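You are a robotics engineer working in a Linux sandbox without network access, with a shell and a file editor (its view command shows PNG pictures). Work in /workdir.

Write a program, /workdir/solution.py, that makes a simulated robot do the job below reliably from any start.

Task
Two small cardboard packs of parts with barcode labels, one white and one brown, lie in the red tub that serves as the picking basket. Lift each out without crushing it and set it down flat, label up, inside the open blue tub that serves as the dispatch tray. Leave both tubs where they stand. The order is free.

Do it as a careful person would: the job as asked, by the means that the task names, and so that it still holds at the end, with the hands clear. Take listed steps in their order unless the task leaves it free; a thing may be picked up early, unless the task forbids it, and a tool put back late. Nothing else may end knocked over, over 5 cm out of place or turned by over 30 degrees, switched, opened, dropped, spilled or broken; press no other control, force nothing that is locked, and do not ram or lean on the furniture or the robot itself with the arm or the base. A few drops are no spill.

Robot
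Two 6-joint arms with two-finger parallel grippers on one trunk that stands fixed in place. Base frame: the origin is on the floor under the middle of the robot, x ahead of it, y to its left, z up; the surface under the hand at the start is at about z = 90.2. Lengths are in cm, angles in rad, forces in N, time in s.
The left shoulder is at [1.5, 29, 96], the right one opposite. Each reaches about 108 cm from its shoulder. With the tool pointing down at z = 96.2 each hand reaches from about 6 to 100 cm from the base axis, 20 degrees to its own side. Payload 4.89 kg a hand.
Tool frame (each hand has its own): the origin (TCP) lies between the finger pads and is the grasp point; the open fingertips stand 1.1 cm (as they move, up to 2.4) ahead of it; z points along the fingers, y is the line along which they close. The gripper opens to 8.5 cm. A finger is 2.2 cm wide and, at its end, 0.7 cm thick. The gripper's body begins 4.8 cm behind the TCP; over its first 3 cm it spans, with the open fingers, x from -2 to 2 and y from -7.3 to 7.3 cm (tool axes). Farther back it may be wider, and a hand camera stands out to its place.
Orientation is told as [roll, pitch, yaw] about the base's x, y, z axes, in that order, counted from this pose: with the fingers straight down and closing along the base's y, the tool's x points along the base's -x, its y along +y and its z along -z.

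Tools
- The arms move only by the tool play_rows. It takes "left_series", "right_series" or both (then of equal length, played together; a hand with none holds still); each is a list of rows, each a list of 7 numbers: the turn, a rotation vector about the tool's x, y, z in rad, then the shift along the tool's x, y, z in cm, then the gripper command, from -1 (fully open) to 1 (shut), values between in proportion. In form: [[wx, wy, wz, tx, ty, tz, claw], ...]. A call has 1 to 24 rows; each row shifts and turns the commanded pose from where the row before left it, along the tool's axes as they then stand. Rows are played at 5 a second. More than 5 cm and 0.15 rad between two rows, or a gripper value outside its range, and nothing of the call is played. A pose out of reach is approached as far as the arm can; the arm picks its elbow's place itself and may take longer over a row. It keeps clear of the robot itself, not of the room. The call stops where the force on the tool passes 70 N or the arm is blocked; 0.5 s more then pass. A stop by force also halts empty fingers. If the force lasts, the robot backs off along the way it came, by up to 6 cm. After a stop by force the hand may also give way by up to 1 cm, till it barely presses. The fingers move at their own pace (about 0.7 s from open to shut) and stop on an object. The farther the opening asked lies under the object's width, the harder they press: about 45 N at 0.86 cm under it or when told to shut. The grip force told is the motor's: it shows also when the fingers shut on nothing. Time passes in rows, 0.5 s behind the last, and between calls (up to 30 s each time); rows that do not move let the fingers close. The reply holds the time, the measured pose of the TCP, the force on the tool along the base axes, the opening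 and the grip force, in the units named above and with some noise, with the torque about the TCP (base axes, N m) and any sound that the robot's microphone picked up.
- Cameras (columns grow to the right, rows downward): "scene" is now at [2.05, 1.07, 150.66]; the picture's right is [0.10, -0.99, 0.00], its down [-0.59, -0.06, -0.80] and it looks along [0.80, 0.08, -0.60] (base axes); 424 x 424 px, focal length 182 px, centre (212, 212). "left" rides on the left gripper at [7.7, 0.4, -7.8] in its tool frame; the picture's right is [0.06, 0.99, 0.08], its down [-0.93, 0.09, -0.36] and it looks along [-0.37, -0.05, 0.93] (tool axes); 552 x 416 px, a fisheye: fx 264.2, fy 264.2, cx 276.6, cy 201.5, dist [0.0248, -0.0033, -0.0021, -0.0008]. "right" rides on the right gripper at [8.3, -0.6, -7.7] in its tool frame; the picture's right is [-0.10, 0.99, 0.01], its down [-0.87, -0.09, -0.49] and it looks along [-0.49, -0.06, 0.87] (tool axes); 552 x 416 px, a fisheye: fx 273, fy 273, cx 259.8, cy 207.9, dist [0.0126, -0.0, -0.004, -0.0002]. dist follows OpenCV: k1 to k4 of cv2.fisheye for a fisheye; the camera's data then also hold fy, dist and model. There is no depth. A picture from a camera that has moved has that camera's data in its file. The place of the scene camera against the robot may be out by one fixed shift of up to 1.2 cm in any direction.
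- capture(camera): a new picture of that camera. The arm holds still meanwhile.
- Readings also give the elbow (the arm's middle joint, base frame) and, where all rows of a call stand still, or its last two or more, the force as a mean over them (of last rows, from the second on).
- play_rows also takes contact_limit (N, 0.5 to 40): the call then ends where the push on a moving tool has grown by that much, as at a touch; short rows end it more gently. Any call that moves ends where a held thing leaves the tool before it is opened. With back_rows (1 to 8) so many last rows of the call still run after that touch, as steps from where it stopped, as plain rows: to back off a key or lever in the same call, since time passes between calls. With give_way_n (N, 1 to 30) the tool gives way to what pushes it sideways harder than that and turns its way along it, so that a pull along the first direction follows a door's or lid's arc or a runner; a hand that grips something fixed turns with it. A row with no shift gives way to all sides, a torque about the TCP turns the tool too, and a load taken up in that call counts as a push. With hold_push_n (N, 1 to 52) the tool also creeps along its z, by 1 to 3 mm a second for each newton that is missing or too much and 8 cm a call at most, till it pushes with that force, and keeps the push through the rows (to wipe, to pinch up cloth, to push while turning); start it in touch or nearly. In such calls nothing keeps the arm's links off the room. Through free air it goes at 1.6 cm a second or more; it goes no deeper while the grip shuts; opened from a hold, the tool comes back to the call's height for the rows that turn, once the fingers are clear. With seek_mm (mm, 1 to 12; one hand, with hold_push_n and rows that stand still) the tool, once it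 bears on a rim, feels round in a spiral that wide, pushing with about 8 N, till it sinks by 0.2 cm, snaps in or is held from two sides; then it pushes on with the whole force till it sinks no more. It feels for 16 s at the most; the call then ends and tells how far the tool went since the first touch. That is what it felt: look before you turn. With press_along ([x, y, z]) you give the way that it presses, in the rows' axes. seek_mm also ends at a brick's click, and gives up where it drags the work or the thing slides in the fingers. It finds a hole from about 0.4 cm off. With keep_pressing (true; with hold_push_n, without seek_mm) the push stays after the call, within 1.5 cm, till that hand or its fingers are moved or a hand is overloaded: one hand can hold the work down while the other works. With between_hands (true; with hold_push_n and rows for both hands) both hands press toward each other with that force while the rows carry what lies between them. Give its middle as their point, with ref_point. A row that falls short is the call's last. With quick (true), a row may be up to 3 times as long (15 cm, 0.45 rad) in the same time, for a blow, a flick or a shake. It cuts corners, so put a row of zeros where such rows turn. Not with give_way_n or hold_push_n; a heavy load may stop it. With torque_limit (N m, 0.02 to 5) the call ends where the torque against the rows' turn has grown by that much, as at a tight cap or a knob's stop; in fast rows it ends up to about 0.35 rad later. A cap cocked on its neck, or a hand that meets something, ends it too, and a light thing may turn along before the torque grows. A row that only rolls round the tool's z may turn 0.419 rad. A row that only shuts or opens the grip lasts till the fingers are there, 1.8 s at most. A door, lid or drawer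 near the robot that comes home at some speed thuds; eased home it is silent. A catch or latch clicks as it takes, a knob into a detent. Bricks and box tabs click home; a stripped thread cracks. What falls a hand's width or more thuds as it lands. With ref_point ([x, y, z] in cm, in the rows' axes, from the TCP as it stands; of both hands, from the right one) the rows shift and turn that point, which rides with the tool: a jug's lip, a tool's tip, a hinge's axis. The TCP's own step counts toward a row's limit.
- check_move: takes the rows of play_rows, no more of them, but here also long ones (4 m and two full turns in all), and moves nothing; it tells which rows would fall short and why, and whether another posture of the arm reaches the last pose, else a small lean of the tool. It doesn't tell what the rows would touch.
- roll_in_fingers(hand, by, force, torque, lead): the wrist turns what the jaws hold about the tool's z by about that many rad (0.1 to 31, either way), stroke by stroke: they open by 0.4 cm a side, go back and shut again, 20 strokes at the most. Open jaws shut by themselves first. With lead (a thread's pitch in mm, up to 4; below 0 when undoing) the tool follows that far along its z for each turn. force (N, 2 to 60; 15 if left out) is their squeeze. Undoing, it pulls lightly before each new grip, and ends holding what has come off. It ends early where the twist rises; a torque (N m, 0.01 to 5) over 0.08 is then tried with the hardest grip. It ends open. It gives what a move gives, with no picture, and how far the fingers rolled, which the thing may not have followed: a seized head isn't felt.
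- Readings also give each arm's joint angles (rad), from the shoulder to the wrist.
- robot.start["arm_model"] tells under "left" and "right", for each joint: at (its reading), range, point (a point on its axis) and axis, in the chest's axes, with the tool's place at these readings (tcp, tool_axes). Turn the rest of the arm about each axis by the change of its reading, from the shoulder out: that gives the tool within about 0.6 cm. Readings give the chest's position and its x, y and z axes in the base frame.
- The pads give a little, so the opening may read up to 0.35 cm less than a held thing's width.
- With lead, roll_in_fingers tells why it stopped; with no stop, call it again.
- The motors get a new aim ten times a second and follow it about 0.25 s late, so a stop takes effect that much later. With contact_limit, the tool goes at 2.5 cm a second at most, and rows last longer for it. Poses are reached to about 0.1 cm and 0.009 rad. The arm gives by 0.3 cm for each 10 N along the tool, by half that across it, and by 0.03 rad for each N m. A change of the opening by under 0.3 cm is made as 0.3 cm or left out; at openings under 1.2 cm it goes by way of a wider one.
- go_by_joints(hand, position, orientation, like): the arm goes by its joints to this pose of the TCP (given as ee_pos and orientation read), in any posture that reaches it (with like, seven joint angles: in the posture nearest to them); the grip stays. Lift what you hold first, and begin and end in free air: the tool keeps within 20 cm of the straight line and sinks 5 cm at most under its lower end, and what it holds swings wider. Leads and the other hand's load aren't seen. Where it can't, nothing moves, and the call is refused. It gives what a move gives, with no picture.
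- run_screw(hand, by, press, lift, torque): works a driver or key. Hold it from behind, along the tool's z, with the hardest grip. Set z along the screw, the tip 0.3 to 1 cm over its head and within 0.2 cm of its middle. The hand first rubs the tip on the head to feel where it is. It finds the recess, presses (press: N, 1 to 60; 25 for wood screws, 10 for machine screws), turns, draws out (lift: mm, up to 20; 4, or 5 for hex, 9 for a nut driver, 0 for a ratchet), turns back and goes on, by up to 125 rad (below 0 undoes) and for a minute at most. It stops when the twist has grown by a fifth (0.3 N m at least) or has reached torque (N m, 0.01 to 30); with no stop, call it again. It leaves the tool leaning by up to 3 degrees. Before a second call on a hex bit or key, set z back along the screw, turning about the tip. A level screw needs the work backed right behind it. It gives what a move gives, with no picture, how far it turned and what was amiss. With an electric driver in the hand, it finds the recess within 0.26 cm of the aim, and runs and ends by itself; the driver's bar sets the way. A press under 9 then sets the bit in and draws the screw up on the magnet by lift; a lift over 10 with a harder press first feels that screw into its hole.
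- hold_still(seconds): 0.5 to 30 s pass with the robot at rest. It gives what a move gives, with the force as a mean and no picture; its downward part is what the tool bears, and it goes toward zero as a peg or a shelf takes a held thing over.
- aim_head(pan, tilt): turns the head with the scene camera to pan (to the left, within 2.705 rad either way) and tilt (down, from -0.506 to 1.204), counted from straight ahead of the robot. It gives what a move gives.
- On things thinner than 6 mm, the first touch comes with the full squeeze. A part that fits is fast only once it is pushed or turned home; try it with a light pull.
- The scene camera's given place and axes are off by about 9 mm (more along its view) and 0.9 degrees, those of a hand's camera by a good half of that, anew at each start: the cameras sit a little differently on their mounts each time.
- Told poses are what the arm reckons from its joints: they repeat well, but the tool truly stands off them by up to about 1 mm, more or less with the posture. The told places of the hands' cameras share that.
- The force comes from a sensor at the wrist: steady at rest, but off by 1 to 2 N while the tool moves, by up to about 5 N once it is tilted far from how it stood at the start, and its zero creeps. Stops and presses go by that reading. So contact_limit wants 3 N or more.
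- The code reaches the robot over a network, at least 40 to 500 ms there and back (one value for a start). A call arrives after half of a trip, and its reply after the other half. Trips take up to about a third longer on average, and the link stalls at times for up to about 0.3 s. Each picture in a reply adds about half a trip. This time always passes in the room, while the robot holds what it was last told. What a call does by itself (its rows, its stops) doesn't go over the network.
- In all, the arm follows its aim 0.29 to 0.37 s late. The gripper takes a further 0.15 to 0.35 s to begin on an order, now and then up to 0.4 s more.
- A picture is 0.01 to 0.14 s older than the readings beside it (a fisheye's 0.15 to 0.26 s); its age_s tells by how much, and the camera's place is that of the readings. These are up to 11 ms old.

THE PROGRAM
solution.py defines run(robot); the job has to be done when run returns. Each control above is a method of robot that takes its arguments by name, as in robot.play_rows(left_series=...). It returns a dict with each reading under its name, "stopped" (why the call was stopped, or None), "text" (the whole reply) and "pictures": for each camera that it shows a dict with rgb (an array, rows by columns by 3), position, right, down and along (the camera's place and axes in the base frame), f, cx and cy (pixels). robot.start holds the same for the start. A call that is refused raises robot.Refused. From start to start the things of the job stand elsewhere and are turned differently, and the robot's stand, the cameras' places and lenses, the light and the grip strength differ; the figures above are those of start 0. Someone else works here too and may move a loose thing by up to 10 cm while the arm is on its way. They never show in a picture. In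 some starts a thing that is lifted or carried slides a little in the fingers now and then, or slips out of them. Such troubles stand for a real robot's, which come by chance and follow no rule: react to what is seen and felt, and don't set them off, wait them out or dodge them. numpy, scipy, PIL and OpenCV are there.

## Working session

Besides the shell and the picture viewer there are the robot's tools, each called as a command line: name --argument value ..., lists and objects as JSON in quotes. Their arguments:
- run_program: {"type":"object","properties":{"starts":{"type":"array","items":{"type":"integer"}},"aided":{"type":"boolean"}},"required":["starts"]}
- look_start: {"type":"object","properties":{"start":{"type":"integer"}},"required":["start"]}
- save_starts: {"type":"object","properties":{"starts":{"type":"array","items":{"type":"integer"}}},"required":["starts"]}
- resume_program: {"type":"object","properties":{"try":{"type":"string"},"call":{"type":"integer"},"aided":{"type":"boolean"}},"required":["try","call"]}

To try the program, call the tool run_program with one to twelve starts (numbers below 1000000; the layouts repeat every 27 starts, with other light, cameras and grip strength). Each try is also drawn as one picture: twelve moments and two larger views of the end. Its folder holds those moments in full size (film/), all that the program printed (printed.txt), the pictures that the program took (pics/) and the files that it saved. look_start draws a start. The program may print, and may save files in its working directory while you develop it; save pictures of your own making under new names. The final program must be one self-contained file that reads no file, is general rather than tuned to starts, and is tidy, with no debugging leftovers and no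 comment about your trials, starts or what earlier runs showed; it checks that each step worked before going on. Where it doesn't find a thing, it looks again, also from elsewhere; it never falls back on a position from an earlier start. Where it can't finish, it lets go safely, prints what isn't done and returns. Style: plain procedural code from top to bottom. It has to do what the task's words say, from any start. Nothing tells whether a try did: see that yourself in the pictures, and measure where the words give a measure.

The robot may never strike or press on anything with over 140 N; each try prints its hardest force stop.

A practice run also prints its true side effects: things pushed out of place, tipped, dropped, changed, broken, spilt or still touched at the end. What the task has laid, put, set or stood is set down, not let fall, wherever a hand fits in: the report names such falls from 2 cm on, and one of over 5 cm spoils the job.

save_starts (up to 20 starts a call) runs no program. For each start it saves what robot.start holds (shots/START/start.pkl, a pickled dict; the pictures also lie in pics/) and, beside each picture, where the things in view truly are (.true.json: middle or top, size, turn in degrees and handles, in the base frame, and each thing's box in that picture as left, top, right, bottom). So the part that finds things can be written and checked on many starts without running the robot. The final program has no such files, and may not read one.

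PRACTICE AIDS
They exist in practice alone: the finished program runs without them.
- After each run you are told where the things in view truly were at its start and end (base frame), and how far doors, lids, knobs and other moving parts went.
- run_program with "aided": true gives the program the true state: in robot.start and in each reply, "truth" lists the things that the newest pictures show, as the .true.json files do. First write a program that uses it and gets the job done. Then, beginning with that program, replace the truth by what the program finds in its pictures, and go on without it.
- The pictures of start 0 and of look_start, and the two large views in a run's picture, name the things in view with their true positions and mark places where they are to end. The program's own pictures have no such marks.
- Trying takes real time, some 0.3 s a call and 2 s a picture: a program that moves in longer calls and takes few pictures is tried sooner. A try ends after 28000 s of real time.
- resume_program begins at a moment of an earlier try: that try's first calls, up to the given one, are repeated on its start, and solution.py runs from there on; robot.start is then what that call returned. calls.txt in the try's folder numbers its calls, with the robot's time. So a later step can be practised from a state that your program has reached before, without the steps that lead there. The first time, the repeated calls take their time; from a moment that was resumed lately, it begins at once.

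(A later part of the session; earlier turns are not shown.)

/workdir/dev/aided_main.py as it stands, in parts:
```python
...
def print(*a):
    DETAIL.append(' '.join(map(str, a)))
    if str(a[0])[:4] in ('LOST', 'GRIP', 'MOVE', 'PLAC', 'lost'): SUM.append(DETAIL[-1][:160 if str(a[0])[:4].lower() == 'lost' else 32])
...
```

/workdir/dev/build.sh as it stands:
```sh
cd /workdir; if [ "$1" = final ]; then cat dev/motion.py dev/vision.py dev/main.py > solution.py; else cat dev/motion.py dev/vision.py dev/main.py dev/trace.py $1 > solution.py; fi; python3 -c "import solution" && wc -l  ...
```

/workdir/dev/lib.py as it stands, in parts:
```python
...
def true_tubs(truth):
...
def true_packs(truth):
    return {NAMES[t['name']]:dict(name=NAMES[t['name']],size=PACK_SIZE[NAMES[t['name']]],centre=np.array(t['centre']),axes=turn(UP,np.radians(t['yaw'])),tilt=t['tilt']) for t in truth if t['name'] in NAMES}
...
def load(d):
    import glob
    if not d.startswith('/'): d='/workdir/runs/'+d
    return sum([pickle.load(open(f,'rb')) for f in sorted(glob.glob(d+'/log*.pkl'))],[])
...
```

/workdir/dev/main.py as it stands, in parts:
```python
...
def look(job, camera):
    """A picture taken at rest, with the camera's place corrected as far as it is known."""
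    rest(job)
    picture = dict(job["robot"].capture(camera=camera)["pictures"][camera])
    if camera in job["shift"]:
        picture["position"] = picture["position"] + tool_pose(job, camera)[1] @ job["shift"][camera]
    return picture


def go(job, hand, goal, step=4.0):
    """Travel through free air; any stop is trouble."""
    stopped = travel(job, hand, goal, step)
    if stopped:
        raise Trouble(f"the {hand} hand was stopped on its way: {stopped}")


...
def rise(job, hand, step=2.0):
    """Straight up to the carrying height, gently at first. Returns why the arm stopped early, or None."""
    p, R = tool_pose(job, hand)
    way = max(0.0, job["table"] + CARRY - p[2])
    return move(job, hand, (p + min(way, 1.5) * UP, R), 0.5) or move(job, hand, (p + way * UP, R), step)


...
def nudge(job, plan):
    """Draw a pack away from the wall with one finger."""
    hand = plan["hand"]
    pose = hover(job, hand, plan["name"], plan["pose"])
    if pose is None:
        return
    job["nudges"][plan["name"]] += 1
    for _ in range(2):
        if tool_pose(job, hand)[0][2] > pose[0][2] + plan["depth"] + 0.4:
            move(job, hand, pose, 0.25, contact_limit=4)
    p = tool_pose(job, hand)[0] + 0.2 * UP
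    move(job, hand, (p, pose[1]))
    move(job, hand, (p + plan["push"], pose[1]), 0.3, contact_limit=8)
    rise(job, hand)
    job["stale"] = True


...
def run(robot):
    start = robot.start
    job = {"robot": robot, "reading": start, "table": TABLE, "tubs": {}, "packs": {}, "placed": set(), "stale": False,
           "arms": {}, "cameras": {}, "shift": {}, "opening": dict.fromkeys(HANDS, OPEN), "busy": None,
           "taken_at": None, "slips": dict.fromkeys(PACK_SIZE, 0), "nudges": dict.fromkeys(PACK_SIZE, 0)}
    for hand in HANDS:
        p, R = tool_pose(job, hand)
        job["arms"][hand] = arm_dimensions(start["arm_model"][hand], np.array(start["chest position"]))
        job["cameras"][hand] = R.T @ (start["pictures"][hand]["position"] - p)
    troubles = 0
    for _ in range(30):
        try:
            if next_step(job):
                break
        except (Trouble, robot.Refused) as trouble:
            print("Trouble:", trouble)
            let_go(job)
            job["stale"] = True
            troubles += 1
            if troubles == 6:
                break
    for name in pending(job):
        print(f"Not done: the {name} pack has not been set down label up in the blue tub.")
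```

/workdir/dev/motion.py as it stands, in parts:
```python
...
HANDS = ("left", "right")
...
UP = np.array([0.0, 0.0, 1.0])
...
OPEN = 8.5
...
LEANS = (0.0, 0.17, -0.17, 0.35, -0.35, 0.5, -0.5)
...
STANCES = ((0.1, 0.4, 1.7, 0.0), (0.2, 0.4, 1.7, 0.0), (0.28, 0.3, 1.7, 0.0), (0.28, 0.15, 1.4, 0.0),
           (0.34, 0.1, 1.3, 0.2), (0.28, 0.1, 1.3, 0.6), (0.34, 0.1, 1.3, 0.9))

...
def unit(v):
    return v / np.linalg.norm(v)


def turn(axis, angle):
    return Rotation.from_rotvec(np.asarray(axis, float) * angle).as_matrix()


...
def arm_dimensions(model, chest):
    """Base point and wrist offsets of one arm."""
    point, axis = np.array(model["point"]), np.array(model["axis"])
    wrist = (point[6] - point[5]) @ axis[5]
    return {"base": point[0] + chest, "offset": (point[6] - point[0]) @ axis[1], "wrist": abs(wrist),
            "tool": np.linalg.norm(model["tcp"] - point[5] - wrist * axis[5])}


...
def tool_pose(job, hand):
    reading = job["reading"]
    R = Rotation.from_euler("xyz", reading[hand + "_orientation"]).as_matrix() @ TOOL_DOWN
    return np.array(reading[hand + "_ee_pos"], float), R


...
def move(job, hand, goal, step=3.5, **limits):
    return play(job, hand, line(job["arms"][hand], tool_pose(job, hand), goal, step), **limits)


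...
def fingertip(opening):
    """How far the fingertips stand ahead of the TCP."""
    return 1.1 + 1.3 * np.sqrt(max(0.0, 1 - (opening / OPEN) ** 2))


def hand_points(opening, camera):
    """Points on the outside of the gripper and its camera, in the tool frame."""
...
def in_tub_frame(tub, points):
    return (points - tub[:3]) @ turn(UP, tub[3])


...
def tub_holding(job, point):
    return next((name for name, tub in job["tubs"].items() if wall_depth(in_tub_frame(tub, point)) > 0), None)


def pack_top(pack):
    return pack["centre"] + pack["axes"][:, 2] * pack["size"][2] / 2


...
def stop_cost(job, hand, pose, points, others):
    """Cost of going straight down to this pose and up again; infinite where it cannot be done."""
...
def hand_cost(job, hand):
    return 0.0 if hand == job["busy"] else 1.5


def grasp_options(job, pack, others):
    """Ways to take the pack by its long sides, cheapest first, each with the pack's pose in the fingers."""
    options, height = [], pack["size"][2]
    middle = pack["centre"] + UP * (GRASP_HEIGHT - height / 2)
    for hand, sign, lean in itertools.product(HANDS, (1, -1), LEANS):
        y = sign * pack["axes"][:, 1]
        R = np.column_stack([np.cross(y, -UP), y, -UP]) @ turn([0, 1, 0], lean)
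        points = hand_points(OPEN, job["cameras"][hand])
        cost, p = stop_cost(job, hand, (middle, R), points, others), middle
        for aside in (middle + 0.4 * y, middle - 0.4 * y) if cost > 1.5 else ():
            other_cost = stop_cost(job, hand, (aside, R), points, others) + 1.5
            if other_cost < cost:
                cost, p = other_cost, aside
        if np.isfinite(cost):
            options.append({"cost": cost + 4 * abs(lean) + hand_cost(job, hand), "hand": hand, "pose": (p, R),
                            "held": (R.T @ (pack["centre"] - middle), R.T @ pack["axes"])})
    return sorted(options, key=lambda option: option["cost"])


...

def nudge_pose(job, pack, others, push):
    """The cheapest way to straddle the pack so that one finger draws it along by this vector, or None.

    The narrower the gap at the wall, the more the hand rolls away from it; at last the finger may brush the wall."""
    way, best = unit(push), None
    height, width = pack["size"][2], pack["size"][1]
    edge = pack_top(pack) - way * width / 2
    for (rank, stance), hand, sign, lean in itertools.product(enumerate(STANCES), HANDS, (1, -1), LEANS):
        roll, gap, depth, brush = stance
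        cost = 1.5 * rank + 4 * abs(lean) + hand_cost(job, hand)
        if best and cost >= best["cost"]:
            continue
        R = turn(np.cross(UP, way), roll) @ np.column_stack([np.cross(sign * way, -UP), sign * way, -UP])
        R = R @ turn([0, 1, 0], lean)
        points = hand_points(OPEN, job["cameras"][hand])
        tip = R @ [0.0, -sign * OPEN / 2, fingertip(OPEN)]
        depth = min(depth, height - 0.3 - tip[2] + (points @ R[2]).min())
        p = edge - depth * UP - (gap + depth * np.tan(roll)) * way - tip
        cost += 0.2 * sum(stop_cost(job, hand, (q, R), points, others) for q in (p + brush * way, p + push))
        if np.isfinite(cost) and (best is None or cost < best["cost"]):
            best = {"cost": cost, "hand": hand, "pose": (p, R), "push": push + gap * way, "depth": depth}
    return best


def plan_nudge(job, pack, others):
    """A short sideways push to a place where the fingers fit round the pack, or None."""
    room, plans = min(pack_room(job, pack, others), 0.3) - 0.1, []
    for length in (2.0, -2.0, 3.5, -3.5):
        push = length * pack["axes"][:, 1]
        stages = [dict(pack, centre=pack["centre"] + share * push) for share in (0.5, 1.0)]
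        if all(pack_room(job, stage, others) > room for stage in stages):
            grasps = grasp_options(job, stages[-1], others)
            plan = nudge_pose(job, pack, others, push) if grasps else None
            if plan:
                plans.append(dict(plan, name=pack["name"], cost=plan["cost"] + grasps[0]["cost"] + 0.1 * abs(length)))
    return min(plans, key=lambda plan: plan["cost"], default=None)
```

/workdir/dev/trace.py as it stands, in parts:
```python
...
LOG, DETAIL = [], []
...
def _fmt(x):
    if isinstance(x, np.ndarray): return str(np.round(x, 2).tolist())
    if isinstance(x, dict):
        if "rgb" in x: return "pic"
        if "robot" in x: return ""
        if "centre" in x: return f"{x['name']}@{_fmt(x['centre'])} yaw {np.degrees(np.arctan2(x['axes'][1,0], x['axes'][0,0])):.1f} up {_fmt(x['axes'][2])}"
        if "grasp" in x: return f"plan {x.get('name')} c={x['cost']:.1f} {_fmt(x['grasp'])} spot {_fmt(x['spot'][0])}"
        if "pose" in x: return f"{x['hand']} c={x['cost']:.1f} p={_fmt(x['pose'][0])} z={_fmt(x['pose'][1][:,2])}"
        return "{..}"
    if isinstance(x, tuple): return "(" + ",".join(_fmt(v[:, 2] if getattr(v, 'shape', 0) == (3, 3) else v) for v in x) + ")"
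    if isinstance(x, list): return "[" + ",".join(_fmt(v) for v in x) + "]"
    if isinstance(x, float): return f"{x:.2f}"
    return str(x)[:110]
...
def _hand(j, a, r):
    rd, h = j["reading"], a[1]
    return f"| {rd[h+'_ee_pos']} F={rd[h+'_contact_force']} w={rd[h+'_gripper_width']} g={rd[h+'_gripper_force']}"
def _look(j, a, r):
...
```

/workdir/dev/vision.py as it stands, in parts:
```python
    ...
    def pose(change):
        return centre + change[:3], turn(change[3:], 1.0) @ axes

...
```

```bash
cd /workdir && grep -n -v "measure_packs\|look(" runs/014_start11/detail.txt | cut -c1-260 | sed -n 12,60p
```

```text
25:  45.3 calibrate( left brown@[51.11, 48.33, 93.0] yaw -80.3 up [0.0, 0.0, 1.0]) -> None table 89.77 shift [0.37, 0.17, -0.16]
26:  55.4 travel( left ([56.91, 2.87, 120.77],[0.0, 0.0, -1.0]) 4.00) -> None | [56.82, 2.74, 120.63] F=[0.3, 0.3, 0.2] w=8.52 g=0.1
29:  56.6 look_into( left blue [57.91, 2.83, 90.2, 1.53]) -> True [57.63, 2.99, 89.77, 1.53]
30:  60.9 travel( left ([51.31, 42.42, 120.77],[0.0, 0.0, -1.0]) 4.00) -> None | [51.35, 42.52, 120.78] F=[0.2, -0.6, -0.1] w=8.52 g=0.0
33:  62.1 look_into( left red [52.3, 42.59, 90.2, -1.4]) -> True [51.92, 42.69, 89.77, -1.4]
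34:  67.0 travel( left ([57.15, 37.53, 112.77],[0.2, 0.03, -0.98]) 4.00) -> None | [57.11, 37.53, 112.79] F=[-0.6, -0.2, 0.5] w=8.52 g=0.1
35:  69.5 set_opening( left 0.00) -> 35.40 | [57.11, 37.53, 112.79] F=[-0.4, -0.1, 0.5] w=0.0 g=35.4
36:  72.2 move( left ([57.15, 37.53, 93.77],[0.2, 0.03, -0.98]) 2.00) -> None | [57.19, 37.53, 93.76] F=[-0.2, -0.1, 1.2] w=0.0 g=35.6
37:  75.0 move( left ([53.38, 36.88, 93.77],[-0.0, -0.0, -1.0]) 0.40) -> None | [53.37, 36.82, 93.78] F=[0.5, 0.1, 0.3] w=0.0 g=35.1
38:  76.2 move( left ([53.86, 36.91, 93.78],[-0.0, -0.0, -1.0]) 0.40) -> None | [53.92, 36.93, 93.77] F=[-0.4, -0.3, -0.1] w=0.0 g=35.4
39:  77.5 move( left ([53.92, 36.93, 95.27],[-0.0, -0.0, -1.0]) 0.50) -> None | [53.89, 36.93, 95.27] F=[0.0, -0.1, -0.2] w=0.0 g=36.0
40:  80.0 move( left ([53.92, 36.93, 111.77],[-0.0, -0.0, -1.0]) 2.00) -> None | [53.87, 36.91, 111.77] F=[0.3, -0.2, -0.2] w=0.0 g=35.2
41:  82.6 set_opening( left 8.50) -> 0.10 | [53.87, 36.9, 111.76] F=[0.0, 0.0, 0.2] w=8.48 g=0.1
42:  89.2 travel( left ([46.93, 47.88, 112.77],[-0.2, -0.03, -0.98]) 4.00) -> None | [46.96, 47.91, 112.82] F=[0.4, -0.5, -0.3] w=8.48 g=0.0
43:  91.8 set_opening( left 0.00) -> 37.80 | [46.97, 47.9, 112.81] F=[0.4, -0.3, -0.3] w=0.0 g=37.8
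44:  94.4 move( left ([46.93, 47.88, 93.77],[-0.2, -0.03, -0.98]) 2.00) -> stopped in row 10 (left hand): the force on the tool passed its limit at 70 N (the readings are from after the | [47.1, 47.96, 97.01] F=[0.4, -0.6, 5.0] w=0.0 g=0.0
45:  97.9 move( left ([50.96, 48.57, 93.77],[0.0, 0.0, -1.0]) 0.40) -> None | [50.97, 48.65, 93.65] F=[0.1, -0.5, 0.2] w=0.0 g=0.0
46:  99.0 move( left ([50.48, 48.56, 93.65],[0.0, 0.0, -1.0]) 0.40) -> None | [50.51, 48.53, 93.66] F=[0.3, -0.2, 0.5] w=0.0 g=0.0
47: 100.3 move( left ([50.51, 48.53, 95.16],[-0.0, -0.0, -1.0]) 0.50) -> None | [50.46, 48.55, 95.15] F=[0.5, -0.3, -0.2] w=0.0 g=0.1
48: 102.9 move( left ([50.51, 48.53, 111.77],[-0.0, -0.0, -1.0]) 2.00) -> None | [50.43, 48.46, 111.8] F=[0.1, 0.0, 0.0] w=0.0 g=0.1
49: 105.5 set_opening( left 8.50) -> 0.20 | [50.45, 48.45, 111.85] F=[0.4, 0.0, 0.0] w=8.48 g=0.2
50: 111.0 travel( left ([56.63, 3.03, 120.77],[0.0, 0.0, -1.0]) 4.00) -> None | [56.41, 3.09, 120.65] F=[0.2, -0.1, 0.1] w=8.48 g=0.0
53: 112.2 look_into( left blue [57.63, 2.99, 89.77, 1.53]) -> True [57.54, 2.99, 89.77, 1.53]
54: 117.2 travel( left ([50.94, 42.52, 120.77],[0.0, 0.0, -1.0]) 4.00) -> None | [50.98, 42.46, 120.63] F=[0.1, -0.7, 0.0] w=8.48 g=0.2
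57: 118.3 look_into( left red [51.92, 42.69, 89.77, -1.4]) -> True [54.29, 43.21, 89.77, -1.41]
58: 118.3 plan_move( [white,brown]) -> plan brown c=8.8 left c=8.8 p=[55.04, 49.38, 93.07] z=[0.0, 0.0, -1.0] spot [57.76, 8.99, 92.57] 
59: 118.3 plan_nudge( white@[51.63, 36.66, 92.32] yaw -80.0 up [0.0, 0.0, 1.0] [brown@[55.43, 49.45, 92.57] yaw -80.0 up [0.0, 0.0, 1.0]]) -> left c=7.5 p=[52.21, 36.76, 93.06] z=[-0.27, -0.05, -0.96] 
60: 123.1 travel( left ([52.21, 36.76, 111.77],[-0.27, -0.05, -0.96]) 3.00) -> None | [52.25, 36.77, 111.79] F=[0.4, -0.2, 0.0] w=8.48 g=0.0
63: 124.3 still_there( left white 0.70) -> True 
64: 127.7 travel( left ([51.96, 36.57, 98.56],[-0.27, -0.05, -0.96]) 3.00) -> None | [51.94, 36.58, 98.56] F=[0.5, -0.7, -0.2] w=8.48 g=0.0
67: 128.8 still_there( left white 0.45) -> True 
68: 131.0 move( left ([51.98, 36.68, 98.36],[-0.27, -0.05, -0.96]) 0.30) -> None | [52.03, 36.58, 98.38] F=[0.6, -0.5, -0.1] w=8.48 g=0.1
69: 131.0 hover( left white ([52.21, 36.76, 93.06],[-0.27, -0.05, -0.96])) -> ([51.98, 36.68, 93.06],[-0.27, -0.05, -0.96]) 
70: 136.2 move( left ([51.98, 36.68, 93.06],[-0.27, -0.05, -0.96]) 0.25) -> None | [51.98, 36.78, 93.09] F=[0.9, -0.4, 0.0] w=8.48 g=0.1
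71: 137.1 move( left ([51.98, 36.78, 93.29],[-0.27, -0.05, -0.96])) -> None | [51.97, 36.78, 93.22] F=[0.7, -0.2, 0.2] w=8.48 g=0.1
72: 140.4 move( left ([55.57, 37.41, 93.29],[-0.27, -0.05, -0.96]) 0.30) -> None | [55.64, 37.4, 93.27] F=[-0.1, 0.2, 0.9] w=8.48 g=0.6
73: 141.7 move( left ([55.64, 37.4, 94.77],[-0.28, -0.05, -0.96]) 0.50) -> None | [55.6, 37.39, 94.73] F=[0.5, -0.3, -0.9] w=8.48 g=0.1
74: 144.6 move( left ([55.64, 37.4, 111.77],[-0.28, -0.05, -0.96]) 2.00) -> None | [55.64, 37.47, 111.82] F=[0.6, -0.4, -0.5] w=8.48 g=0.2
75: 144.6 nudge( left c=7.5 p=[52.21, 36.76, 93.06] z=[-0.27, -0.05, -0.96]) -> None 
76: 148.7 travel( left ([56.54, 3.03, 120.77],[0.0, 0.0, -1.0]) 4.00) -> None | [56.58, 2.92, 120.72] F=[0.2, 0.0, 0.2] w=8.48 g=0.0
79: 149.8 look_into( left blue [57.54, 2.99, 89.77, 1.53]) -> True [57.53, 2.98, 89.77, 1.53]
80: 154.1 travel( left ([53.3, 43.05, 120.77],[0.0, 0.0, -1.0]) 4.00) -> None | [53.22, 43.12, 120.77] F=[0.5, -0.6, 0.1] w=8.48 g=0.0
83: 155.2 look_into( left red [54.29, 43.21, 89.77, -1.41]) -> True [55.16, 43.53, 89.77, -1.38]
84: 155.2 plan_move( [white,brown]) -> plan white c=2.1 left c=2.1 p=[55.37, 37.31, 93.07] z=[0.0, 0.0, -1.0] spot [57.77, 8.98, 92.32] 
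85: 160.0 travel( left ([55.37, 37.31, 111.77],[0.0, 0.0, -1.0]) 3.00) -> None | [55.45, 37.27, 111.76] F=[0.1, -0.2, 0.3] w=8.48 g=0.1
88: 161.2 still_there( left white 0.70) -> True 
89: 164.5 travel( left ([55.25, 37.21, 98.57],[0.0, 0.0, -1.0]) 3.00) -> None | [55.28, 37.23, 98.57] F=[0.1, -0.3, 0.7] w=8.48 g=0.1
92: 165.6 still_there( left white 0.45) -> True 
93: 167.8 move( left ([55.22, 37.33, 98.37],[0.0, 0.0, -1.0]) 0.30) -> None | [55.25, 37.35, 98.35] F=[0.7, -0.7, 0.6] w=8.48 g=0.0
```

View /workdir/runs/014_start11/film.png

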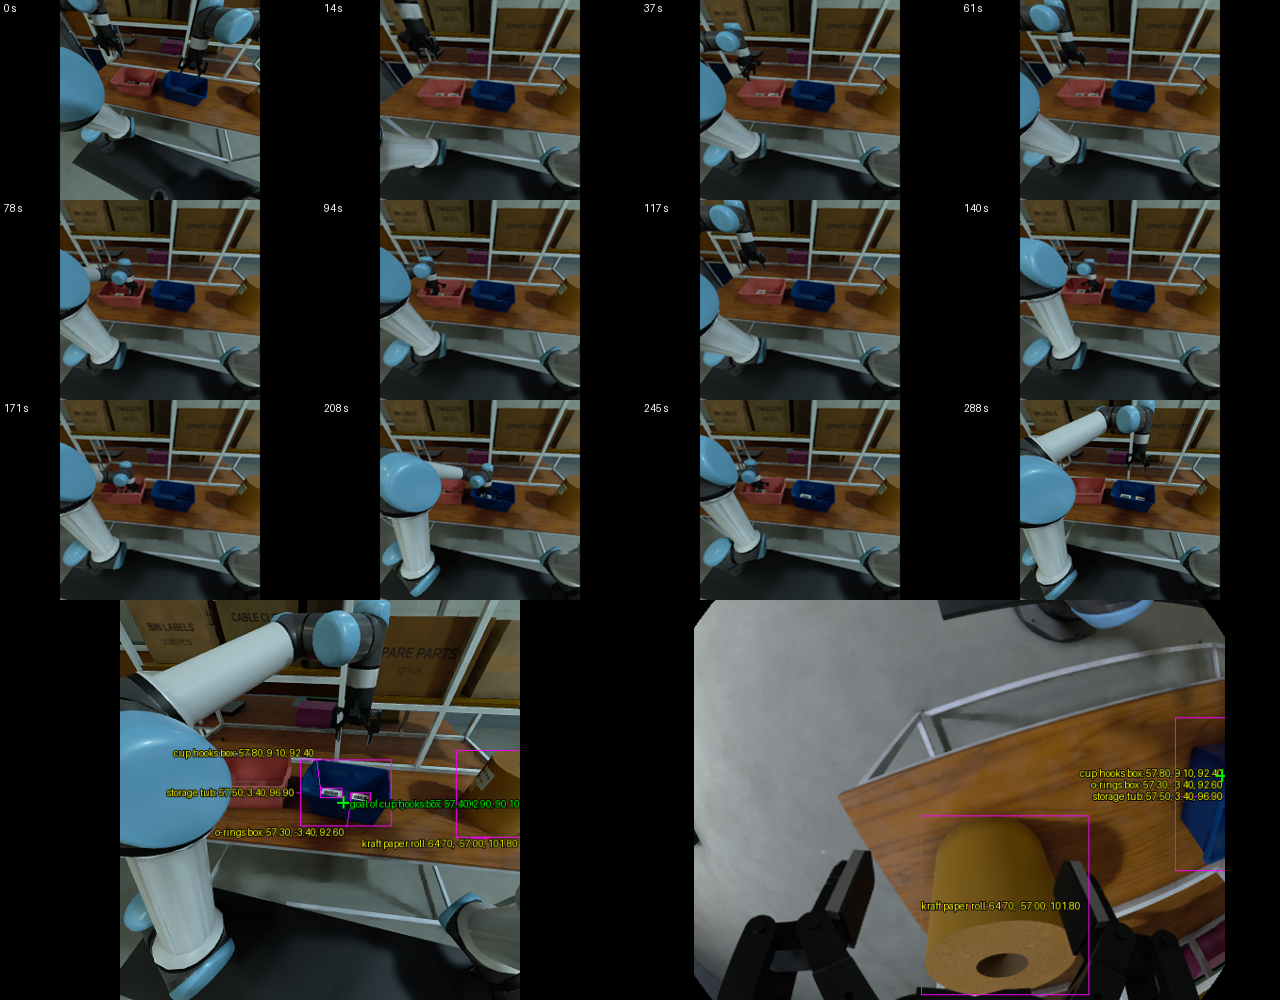

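```bash
cd /workdir/dev && python3 - <<'E'
import sys; sys.path.insert(0,'/workdir/dev')
from lib import *
for k in ('006_start11','007_start11','013_start11','014_start11','006_start1','006_start12','006_start3','006_start7'):
    last=None; print(k)
    for i,e in enumerate(load(k)[:40]):
        T=true_tubs(e['truth']).get('red') if e.get('truth') else None
        if T is None: continue
        s=f"{T[[0,1,3]]} "+' '.join(f"{n} {in_tub_frame(T,p['centre'])[:2].round(1)}" for n,p in sorted(true_packs(e['truth']).items()))
        if s!=last: print('  ',i,e['tag'],s)
        last=s
E
grep -n "nudge\|move(" ../runs/007_start11/detail.txt | cut -c1-250 | head -30
```

```text
006_start11
   0 pre [51.91 42.69 -1.4 ] brown [-6.  -0.1] white [ 6.  -0.1]
   1 dragged [53.6  42.89 -1.36] brown [-6.   0.1] white [5.9 0.1]
   3 dragged [51.59 42.59 -1.34] brown [-6.  -0.2] white [ 5.9 -0. ]
007_start11
   0 scene [51.91 42.69 -1.4 ] brown [-6.  -0.1] white [ 6.  -0.1]
   6 pre [51.91 42.69 -1.4 ] brown [-7.   3.9] white [ 6.  -0.1]
   10 lift [51.91 42.69 -1.4 ] brown [-7.   3.9] white [ 6.1 -0.1]
   11 up [51.91 42.69 -1.4 ] brown [-7.   3.9] white [6.1 0. ]
   12 over [51.91 42.69 -1.4 ] brown [-7.   3.9] white [34.2 -0.2]
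   13 low [51.91 42.69 -1.4 ] brown [-7.   3.9] white [34.2 -0.1]
   16 hover [49.79 42.19 -1.34] brown [-6.9  3.9] white [34.1  0.3]
   18 hover [47.57 41.58 -1.31] brown [-7.   3.9] white [34.1  1.4]
   20 hover [45.35 40.98 -1.27] brown [-7.   3.8] white [34.2  2.6]
   22 hover [43.05 40.18 -1.26] brown [-7.   3.7] white [34.2  4.4]
   24 hover [41.04 39.47 -1.24] brown [-7.1  3.2] white [34.3  5.9]
   26 hover [38.83 40.17 -1.22] brown [-7.  3.] white [35.8  7.2]
   28 hover [36.91 40.76 -1.19] brown [-7.2  2.6] white [37.3  7.5]
   30 hover [34.89 40.15 -1.13] brown [-7.   2.3] white [37.9  7.6]
013_start11
   0 find_tubs [51.91 42.69 -1.4 ] brown [-6.  -0.1] white [ 6.  -0.1]
   11 look_down [51.23 43.   -1.43] brown [-3.6  2. ] white [ 6.3 -5.7]
   15 look_down [53.12 43.39 -1.41] brown [-3.5  2. ] white [ 6.3 -5.6]
   19 look_down [54.91 43.89 -1.4 ] brown [-3.5  2. ] white [ 6.3 -5.6]
   23 look_down [56.91 44.29 -1.4 ] brown [-3.5  1.9] white [ 6.3 -5.5]
   27 look_down [58.9  44.59 -1.38] brown [-3.6  2. ] white [ 6.1 -5.6]
   31 look_down [60.8  44.99 -1.38] brown [-3.6  2. ] white [ 6.3 -5.5]
   35 sag [60.8  44.99 -1.38] brown [-3.6  1.6] white [ 6.3 -5.5]
   36 sag [60.8  44.99 -1.38] brown [33.8 -9.6] white [ 6.3 -5.5]
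014_start11
   0 find_tubs [51.91 42.69 -1.4 ] brown [-6.  -0.1] white [ 6.  -0.1]
   11 look_down [54.31 43.19 -1.4 ] brown [-6.   2.2] white [ 6.  -3.9]
   15 look_down [55.1  43.49 -1.38] brown [-6.   2.2] white [ 6.1 -1.4]
   19 sag [55.2  43.49 -1.38] brown [-6.1  2.1] white [ 6.2 -1.2]
   20 sag [55.2  43.49 -1.38] brown [-6.1  2.1] white [34.3 -4. ]
   25 sag [55.2  43.49 -1.38] brown [-6.1  1.7] white [34.3 -4. ]
006_start1
   0 pre [62.59 47.64  1.95] brown [-6.  0.] white [ 6.1 -0.1]
   1 dragged [62.59 47.64  1.95] brown [-6.  0.] white [ 6.  -2.4]
   3 dragged [62.59 47.64  1.95] brown [-6.  -2.4] white [ 6.  -2.4]
006_start12
   0 pre [49.   19.19 -1.36] brown [-6.  -0.1] white [4.3 2.6]
   2 dragged [49.   19.19 -1.36] brown [-6.  -0.1] white [4.3 0.2]
   4 dragged [49.   19.19 -1.36] brown [-5.8  2.4] white [4.3 0.2]
006_start3
   0 pre [50.29  1.01  1.75] brown [-6.  0.] white [6. 0.]
   1 dragged [50.29  1.01  1.75] brown [-6.  0.] white [ 6.  -2.3]
   3 dragged [50.29  1.01  1.75] brown [-6.  -2.3] white [ 6.  -2.3]
006_start7
   0 pre [ 59.8  -15.09   1.36] brown [-6.  -0.1] white [ 4.7 -2.7]
   2 dragged [ 59.8  -15.09   1.36] brown [-6.  -0.1] white [ 4.8 -0.9]
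   4 dragged [ 59.8  -15.09   1.36] brown [-6.  -2.4] white [ 4.8 -0.9]
```

```bash
cd /workdir/dev && python3 - <<'E'
m=open('motion.py').read()
a=m.index('def nudge_pose'); b=m.index('def plan_nudge')
m=m[:a]+'''def scoop_pose(tip, way, roll, sign, lean):
    """The open hand with the tip of its hind finger at this point, rolled toward the way it is to go."""
    R = turn(np.cross(UP, way), roll) @ fingers_down(sign * way, lean)
    return tip - R @ [0.0, -sign * OPEN / 2, fingertip(OPEN)], R


def best_scoop(job, pack, others, push):
    """The cheapest way to straddle the pack so that one finger draws it along by this vector, or None.

    The narrower the gap, the more the hand is rolled off the wall at first. On its way it rolls back,
    so that its knuckle stays by the wall and keeps the tub from coming along."""
    way, best = unit(push), None
    edge = pack_top(pack) - way * pack["size"][1] / 2
    for (rank, stance), hand, sign, lean in itertools.product(enumerate(STANCES), HANDS, (1, -1), LEANS):
        roll, gap, depth, brush = stance
        cost = 1.5 * rank + 4 * abs(lean) + hand_cost(job, hand)
        if best and cost >= best["cost"]:
            continue
        points = hand_points(OPEN, job["cameras"][hand])
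        p, R = scoop_pose(edge, way, roll, sign, lean)
        depth = min(depth, (p + points @ R.T)[:, 2].min() - (edge[2] - pack["size"][2]) - 0.3)
        p = p - depth * UP - (gap + depth * np.tan(roll)) * way
        cost += 0.2 * stop_cost(job, hand, (p + brush * way, R), points, others)
        if np.isfinite(cost) and (best is None or cost < best["cost"]):
            ends = (scoop_pose(edge - depth * UP + push, way, back, sign, lean) for back in np.arange(-0.35, 0.36, 0.025))
            end = next((end for end in ends if np.isfinite(stop_cost(job, hand, end, points, others))), None)
            if end:
                best = {"cost": cost, "hand": hand, "pose": (p, R), "end": end, "depth": depth}
    return best


'''+m[b:]
m=m.replace("nudge_pose(job","best_scoop(job")
m=m.replace('''        R = np.column_stack([np.cross(y, -UP), y, -UP]) @ turn([0, 1, 0], lean)
''','''        R = fingers_down(y, lean)
''').replace('''def grasp_options(''','''def fingers_down(y, lean):
    """Tool axes for fingers that close along the level line y and lean about it."""
    return np.column_stack([np.cross(y, -UP), y, -UP]) @ turn([0, 1, 0], lean)


def grasp_options(''')
open('motion.py','w').write(m)
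s=open('main.py').read()
s=s.replace('''    move(job, hand, (p + plan["push"], pose[1]), 0.3, contact_limit=8)
''','''    move(job, hand, (p + plan["end"][0] - plan["pose"][0], plan["end"][1]), 0.2, contact_limit=8, torque_limit=0.9)
''')
open('main.py','w').write(s)
t=open('trace.py').read()
t=t.replace("F={rd[h+'_contact_force']}","F={rd[h+'_contact_force']} T={rd[h+'_wrist_torque']}")
t=t.replace('''z={_fmt(x['pose'][1][:,2])}"''','''z={_fmt(x['pose'][1][:,2])} end {_fmt(x.get('end'))}"''')
open('trace.py','w').write(t)
E
cat > exp_offs.py <<'E'

_look_round = look_round
def look_round(job):
    _look_round(job)
    tub = job["tubs"]["red"]
    print("offsets", {n: in_tub_frame(tub, p["centre"])[:2].round(1).tolist() for n, p in job["packs"].items() if tub_holding(job, p["centre"]) == "red"}, "tub", tub[[0, 1, 3]].round(2).tolist())
_nudge = nudge
def nudge(job, plan):
    _nudge(job, plan)
    print("nudged", plan["name"], round(plan["cost"], 1), plan["pose"][1][:, 2].round(2), plan["end"][1][:, 2].round(2), "depth", round(plan["depth"], 2), "\n   ", DETAIL[-6][-190:], "\n   ", DETAIL[-4][-190:])
E
cd .. && sh dev/build.sh dev/exp_offs.py; head -60 runs/007_start11/calls.txt | cut -c1-140; sed -n 1,60p runs/013_start11/calls.txt | cut -c1-100 | tail -25
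```

```text
1106 solution.py
1 2.1 s play_rows
2 3.7 s play_rows
3 4.9 s aim_head
4 5.1 s capture
5 5.2 s capture
6 5.5 s capture
7 8.1 s play_rows
8 11.0 s play_rows
9 11.2 s capture
10 14.2 s play_rows
11 14.4 s capture
12 17.6 s play_rows
13 17.8 s capture
14 19.6 s play_rows
15 19.7 s capture
16 25.4 s play_rows
17 26.9 s play_rows
18 27.1 s capture
19 28.9 s play_rows
20 29.0 s capture
21 32.2 s play_rows
22 32.4 s capture
23 34.5 s play_rows
24 36.2 s play_rows
25 38.3 s play_rows
26 38.5 s capture
27 40.7 s play_rows
28 40.8 s capture
29 46.4 s play_rows
30 48.2 s play_rows
31 48.3 s capture
32 50.3 s play_rows
33 50.5 s capture
34 54.1 s play_rows
35 56.1 s play_rows
36 57.4 s play_rows
37 59.1 s play_rows
38 59.2 s capture
39 63.9 s play_rows
40 66.3 s play_rows
41 67.8 s play_rows
42 68.0 s capture
43 71.3 s play_rows
44 74.4 s play_rows
45 76.7 s play_rows
46 78.9 s play_rows
47 79.0 s capture
48 80.3 s play_rows
49 82.8 s play_rows
50 84.3 s play_rows
51 84.5 s capture
52 87.6 s play_rows
53 90.9 s play_rows
54 93.3 s play_rows
55 95.6 s play_rows
56 95.8 s capture
57 97.0 s play_rows
58 99.4 s play_rows
59 100.9 s play_rows
60 101.0 s capture
36 69.9 s play_rows
37 73.7 s play_rows
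38 74.8 s play_rows
39 76.2 s play_rows
40 78.7 s play_rows
41 81.2 s play_rows
42 86.8 s play_rows
43 89.3 s play_rows
44 92.0 s play_rows
45 93.9 s play_rows
46 95.2 s play_rows
47 96.6 s play_rows
48 98.9 s play_rows
49 101.3 s play_rows
50 106.9 s play_rows
51 108.0 s hold_still
52 108.1 s capture
53 112.8 s play_rows
54 114.0 s hold_still
55 114.1 s capture
56 119.1 s play_rows
57 120.3 s hold_still
58 120.4 s capture
59 122.9 s play_rows
60 124.0 s hold_still
```

```bash
cd /workdir/dev && python3 - <<'E'
s=open('main.py').read()
s=s.replace('''    if camera in job["shift"]:
        picture["position"] = picture["position"] + tool_pose(job, camera)[1] @ job["shift"][camera]
''','''    if camera in HANDS:
        p, R = tool_pose(job, camera)
        picture["position"] = picture["position"] + R @ job["shift"].get(camera, np.zeros(3))
        job["cameras"][camera] = R.T @ (picture["position"] - p)
''')
s=s.replace('''        p, R = tool_pose(job, hand)
        job["arms"][hand] = arm_dimensions(start["arm_model"][hand], np.array(start["chest position"]))
        job["cameras"][hand] = R.T @ (start["pictures"][hand]["position"] - p)
''','''        job["arms"][hand] = arm_dimensions(start["arm_model"][hand], np.array(start["chest position"]))
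''')
open('main.py','w').write(s)
E
cd .. && sh dev/build.sh dev/exp_offs.py
```

```text
1106 solution.py
```

resume_program --try "007_start11" --call 19 --aided true

```text
start 11: the program ran to its end; ended at 262 s after 118 calls; force stops 0; side effects: none; picture: runs/015_start11/film.png
truly, at the start (base frame, cm): o-rings box middle [50.8, 48.6, 92.6], turned -80.0 degrees; tub blue top [57.4, 2.9, 90.1], turned 88.0 degrees; cup hooks box middle [52.9, 36.8, 92.4], turned -80.0 degrees; storage tub middle [57.5, 3.4, 96.9], turned 88.0 degrees; storage tub middle [52.0, 42.2, 96.9], turned -80.0 degrees
truly, at the end (base frame, cm): o-rings box middle [57.3, -3.1, 92.6], turned 88.0 degrees; tub blue top [57.4, 2.9, 90.1], turned 88.0 degrees; cup hooks box middle [57.7, 9.0, 92.4], turned 88.0 degrees; storage tub middle [57.5, 3.4, 96.9], turned 88.0 degrees; kraft paper roll middle [64.7, -57.0, 101.8], turned 136.0 degrees
offsets {'white': [6.0, 0.0], 'brown': [-7.0, 3.9]} tub [51.88, 42.71, -1.4]
nudged brown 5.0 [ 0.27  0.05 -0.96] [-0.34 -0.06 -0.94] depth 1.7 
     110.1 move( left ([53.93, 50.12, 93.23],[0.27, 0.05, -0.96]) 0.25) -> None | [53.91, 50.13, 93.26] F=[-0.4, 0.2, 1.0] T=[-0.03, -0.01, 0.05] w=8.52 g=0.1 
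     116.3 move( left ([50.46, 49.48, 96.07],[-0.34, -0.06, -0.94]) 0.20) -> None | [50.46, 49.43, 96.08] F=[0.8, -0.1, -0.8] T=[0.05, 0.16, -0.11] w=8.52 g=0.0
offsets {'white': [6.0, 0.0], 'brown': [-6.9, 0.5]} tub [51.9, 42.69, -1.4]
```

resume_program --try "013_start11" --call 50 --aided true

```text
start 11: the program ran to its end; ended at 353 s after 138 calls; force stops 1, the hardest at 73 N; side effects: box o rings broken; picture: runs/016_start11/film.png
truly, at the start (base frame, cm): o-rings box middle [50.8, 48.6, 92.6], turned -80.0 degrees; tub blue top [57.4, 2.9, 90.1], turned 88.0 degrees; cup hooks box middle [52.9, 36.8, 92.4], turned -80.0 degrees; storage tub middle [57.5, 3.4, 96.9], turned 88.0 degrees; storage tub middle [52.0, 42.2, 96.9], turned -80.0 degrees
truly, at the end (base frame, cm): o-rings box middle [57.8, 9.2, 92.2], turned -92.0 degrees; tub blue top [57.4, 2.9, 90.1], turned 88.0 degrees; cup hooks box middle [46.5, 36.0, 92.4], turned -82.0 degrees; storage tub middle [51.3, 42.5, 96.9], turned -82.0 degrees; kraft paper roll middle [64.7, -57.0, 101.8], turned 136.0 degrees
offsets {'white': [6.4, -5.5], 'brown': [-3.5, 1.9]} tub [51.26, 43.03, -1.44]
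nudged brown 0.2 [ 0.1   0.02 -1.  ] [-0.34 -0.06 -0.94] depth 1.7 
     187.0 move( left ([51.97, 46.51, 93.14],[0.1, 0.02, -1.0]) 0.25) -> None | [51.83, 46.52, 93.13] F=[0.0, -0.6, 0.6] T=[0.07, 0.02, 0.03] w=8.52 g=0.0 
     191.4 move( left ([50.01, 46.21, 95.15],[-0.34, -0.06, -0.94]) 0.20) -> None | [50.05, 46.15, 95.17] F=[1.0, 0.0, -0.5] T=[0.04, 0.18, -0.08] w=8.52 g=0.0
offsets {'white': [6.4, -5.3], 'brown': [-3.4, -0.1]} tub [51.27, 43.04, -1.44]
Trouble: the fingers do not fit round a pack
offsets {'white': [6.4, -5.3]} tub [51.26, 43.01, -1.44]
Trouble: the fingers do not fit round a pack
offsets {'white': [6.5, -5.4]} tub [51.24, 43.02, -1.44]
Trouble: the fingers do not fit round a pack
offsets {'white': [6.4, -5.4]} tub [51.26, 43.05, -1.44]
Trouble: the fingers do not fit round a pack
offsets {'white': [6.4, -5.4]} tub [51.24, 43.02, -1.44]
Trouble: the fingers do not fit round a pack
offsets {'white': [6.4, -5.4]} tub [51.24, 43.02, -1.44]
Trouble: the fingers do not fit round a pack
Not done: the white pack has not been set down label up in the blue tub.
```

resume_program --try "014_start11" --call 50 --aided true

```text
start 11: the program ran to its end; ended at 373 s after 141 calls; force stops 1, the hardest at 70 N; side effects: none; picture: runs/017_start11/film.png
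truly, at the start (base frame, cm): o-rings box middle [50.8, 48.6, 92.6], turned -80.0 degrees; tub blue top [57.4, 2.9, 90.1], turned 88.0 degrees; cup hooks box middle [52.9, 36.8, 92.4], turned -80.0 degrees; storage tub middle [57.5, 3.4, 96.9], turned 88.0 degrees; storage tub middle [52.0, 42.2, 96.9], turned -80.0 degrees
truly, at the end (base frame, cm): o-rings box middle [57.8, 9.2, 92.6], turned -92.0 degrees; tub blue top [57.4, 2.9, 90.1], turned 88.0 degrees; cup hooks box middle [57.4, -3.0, 92.4], turned -92.0 degrees; storage tub middle [57.5, 3.4, 96.9], turned 88.0 degrees; kraft paper roll middle [64.7, -57.0, 101.8], turned 136.0 degrees
offsets {'white': [6.1, -3.7], 'brown': [-6.0, 2.1]} tub [54.3, 43.23, -1.41]
nudged white 6.2 [-0.27 -0.05 -0.96] [ 0.34  0.06 -0.94] depth 1.4 
     184.8 move( left ([51.96, 36.64, 93.0],[-0.27, -0.05, -0.96]) 0.25) -> None | [52.01, 36.62, 93.01] F=[0.5, -0.3, 0.0] T=[0.09, 0.05, -0.08] w=8.48 g=0.1 
     190.8 move( left ([55.24, 37.17, 95.82],[0.34, 0.06, -0.94]) 0.20) -> None | [55.23, 37.21, 95.89] F=[-1.0, -0.1, 1.1] T=[-0.03, 0.0, 0.04] w=8.48 g=0.6
offsets {'white': [6.1, -0.7], 'brown': [-6.0, 2.1]} tub [54.57, 43.28, -1.4]
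nudged brown 0.2 [ 0.1   0.02 -1.  ] [-0.34 -0.06 -0.94] depth 1.7 
     222.3 move( left ([54.89, 49.34, 93.99],[0.1, 0.02, -1.0]) 0.25) -> None | [54.76, 49.32, 93.97] F=[0.0, -0.2, 0.7] T=[0.02, 0.02, 0.02] w=8.48 g=0.1 
     226.6 move( left ([52.94, 48.99, 95.99],[-0.34, -0.06, -0.94]) 0.20) -> None | [52.93, 48.97, 96.03] F=[1.0, -0.2, -0.6] T=[0.07, 0.18, -0.11] w=8.48 g=0.0
offsets {'white': [6.1, -0.7], 'brown': [-6.0, 0.1]} tub [54.56, 43.32, -1.4]
```

```bash
cd /workdir; for k in 013_start13 013_start4; do echo $k; head -4 runs/$k/printed.txt; grep -n "set_opening( [a-z]* 8.50" runs/$k/detail.txt | head -2 | cut -c1-60; sed -n 44,56p runs/$k/calls.txt | tr '\n' ';'; done
```

```text
013_start13
offsets {'white': [6.0, -0.1], 'brown': [-6.1, -0.1]} tub [54.8, 3.4]
shoved white gap 1.2
shoved brown gap 0.8
offsets {'white': [6.1, 4.7], 'brown': [-5.5, 5.4]} tub [54.8, 3.4]
53:  84.5 set_opening( left 8.50) -> 0.10 | [54.47, 9.29, 11
61: 107.8 set_opening( left 8.50) -> 0.00 | [54.67, -2.7, 11
44 96.5 s play_rows;45 100.0 s play_rows;46 101.2 s play_rows;47 102.7 s play_rows;48 105.3 s play_rows;49 107.8 s play_rows;50 113.5 s play_rows;51 116.7 s play_rows;52 118.1 s hold_still;53 118.3 s capture;54 123.6 s play_rows;55 124.8 s hold_still;56 125.1 s capture;013_start4
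offsets {'white': [6.0, 0.0], 'brown': [-6.0, -0.0]} tub [59.5, -17.1]
shoved white gap 0.4
shoved brown gap 1.2
offsets {'white': [6.1, -5.3], 'brown': [-6.1, 5.3]} tub [59.8, -17.1]
53:  75.2 set_opening( left 8.50) -> 0.10 | [58.65, -11.11, 
61:  97.9 set_opening( left 8.50) -> 0.00 | [60.67, -23.02, 
44 87.0 s play_rows;45 90.3 s play_rows;46 91.5 s play_rows;47 92.8 s play_rows;48 95.4 s play_rows;49 97.9 s play_rows;50 102.0 s play_rows;51 103.1 s hold_still;52 103.1 s capture;53 107.9 s play_rows;54 108.9 s hold_still;55 109.0 s capture;56 114.7 s play_rows;
```

```bash
cd /workdir; grep -n "look(" runs/016_start11/detail.txt | head -5 | cut -c1-250; sed -i 's/(0.34, 0.1, 1.3, 0.9))/(0.34, 0.1, 1.3, 1.3))/' dev/motion.py; sh dev/build.sh dev/exp_offs.py
```

```text
3: 115.3 look( scene) -> pic #0 brown[52.7, 46.8, 92.2]/-80.0/0 white[46.5, 36.0, 92.4]/-82.0/0 tub[51.3, 42.5, 96.9]/-82.0/0
4: 116.7 look( left) -> pic #1 brown[52.7, 46.8, 92.2]/-80.0/0 white[46.5, 36.0, 92.4]/-82.0/0 tub[51.3, 42.5, 96.9]/-82.0/0
5: 118.1 look( right) -> pic #2 brown[52.7, 46.8, 92.2]/-80.0/0 white[46.5, 36.0, 92.4]/-82.0/0 tub[51.3, 42.5, 96.9]/-82.0/0
8: 127.2 look( left) -> pic #3 brown[52.7, 46.8, 92.2]/-80.0/0 white[46.5, 36.0, 92.4]/-82.0/0 tub[57.5, 3.4, 96.9]/88.0/0
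12: 133.2 look( left) -> pic #4 brown[52.7, 46.8, 92.2]/-80.0/0 white[46.5, 36.0, 92.4]/-82.0/0 tub[51.3, 42.5, 96.9]/-82.0/0
1106 solution.py
```

resume_program --try "013_start13" --call 49 --aided true

```text
start 13: the program ran to its end; ended at 599 s after 241 calls; force stops 0; side effects: none; picture: runs/018_start13/film.png
truly, at the start (base frame, cm): o-rings box middle [55.5, -2.5, 92.1], turned 95.0 degrees; tub blue top [51.1, 51.9, 89.6], turned 4.0 degrees; cup hooks box middle [54.4, 9.5, 91.8], turned 95.0 degrees; storage tub middle [51.6, 52.0, 96.3], turned 4.0 degrees; storage tub middle [54.9, 4.0, 96.3], turned 95.0 degrees
truly, at the end (base frame, cm): o-rings box middle [49.1, -2.5, 92.1], turned 94.0 degrees; cup hooks box middle [48.9, 9.0, 91.8], turned 94.0 degrees; storage tub middle [54.2, 3.8, 96.3], turned 95.0 degrees; kraft paper roll middle [51.6, -59.3, 101.3], turned 35.0 degrees
.21, -1.89, 99.1],[0.22, 0.02, -0.97]) 0.20) -> None | [54.16, -1.87, 99.1] F=[0.2, 0.2, 0.0] T=[-0.03, -0.01, -0.05] w=8.51 g=0.1
offsets {'white': [6.0, 4.8], 'brown': [-5.4, 5.5]} tub [54.53, 3.46, 1.67]
nudged brown 18.0 [-0.33 -0.03 -0.94] [ 0.22  0.02 -0.97] depth 1.3 
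    topped in row 9 (left hand): the force on the tool changed by as much as was asked; the commanded pose now li | [50.43, -2.29, 96.09] F=[-0.2, -0.4, -0.3] T=[0.06, -0.05, -0.03] w=8.51 g=0.2 
     398.0 move( left ([54.0, -1.98, 98.69],[0.22, 0.02, -0.97]) 0.20) -> None | [53.94, -1.96, 98.71] F=[0.2, 0.2, -0.8] T=[-0.04, 0.0, -0.03] w=8.51 g=0.1
offsets {'white': [6.1, 4.8], 'brown': [-5.4, 5.5]} tub [54.41, 3.34, 1.66]
nudged brown 17.9 [-0.33 -0.03 -0.94] [ 0.22  0.02 -0.97] depth 1.3 
    > stopped in row 3 (left hand): the force on the tool changed by as much as was asked; the commanded pose now li | [50.26, -2.34, 97.15] F=[0.2, 0.0, 0.3] T=[0.02, -0.04, -0.02] w=8.51 g=0.0 
     441.0 move( left ([53.83, -2.07, 99.75],[0.22, 0.02, -0.97]) 0.20) -> None | [53.84, -2.11, 99.7] F=[-0.1, 0.0, -0.2] T=[-0.03, -0.01, -0.03] w=8.51 g=0.2
offsets {'white': [6.1, 4.8], 'brown': [-5.4, 5.5]} tub [54.37, 3.33, 1.65]
nudged brown 17.9 [-0.33 -0.02 -0.94] [ 0.22  0.02 -0.97] depth 1.3 
    stopped in row 3 (left hand): the force on the tool changed by as much as was asked; the commanded pose now li | [50.16, -2.33, 97.1] F=[-0.4, -0.1, -0.2] T=[0.01, -0.07, -0.03] w=8.51 g=0.1 
     484.3 move( left ([53.73, -2.08, 99.7],[0.22, 0.02, -0.97]) 0.20) -> None | [53.71, -2.06, 99.64] F=[0.2, 0.3, -0.3] T=[-0.07, -0.01, -0.04] w=8.51 g=0.0
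offsets {'white': [6.0, 4.8], 'brown': [-5.4, 5.5]} tub [54.28, 3.3, 1.65]
Trouble: the fingers do not fit round a pack
offsets {'white': [6.0, 4.8], 'brown': [-5.4, 5.5]} tub [54.25, 3.27, 1.65]
Trouble: the fingers do not fit round a pack
offsets {'white': [6.0, 4.8], 'brown': [-5.4, 5.5]} tub [54.27, 3.28, 1.65]
Trouble: the fingers do not fit round a pack
offsets {'white': [6.0, 4.8], 'brown': [-5.4, 5.5]} tub [54.28, 3.28, 1.65]
Trouble: the fingers do not fit round a pack
offsets {'white': [6.1, 4.8], 'brown': [-5.4, 5.5]} tub [54.27, 3.27, 1.65]
Trouble: the fingers do not fit round a pack
offsets {'white': [6.0, 4.8], 'brown': [-5.4, 5.5]} tub [54.28, 3.3, 1.65]
Trouble: the fingers do not fit round a pack
Not done: the white pack has not been set down label up in the blue tub.
Not done: the brown pack has not been set down label up in the blue tub.
```

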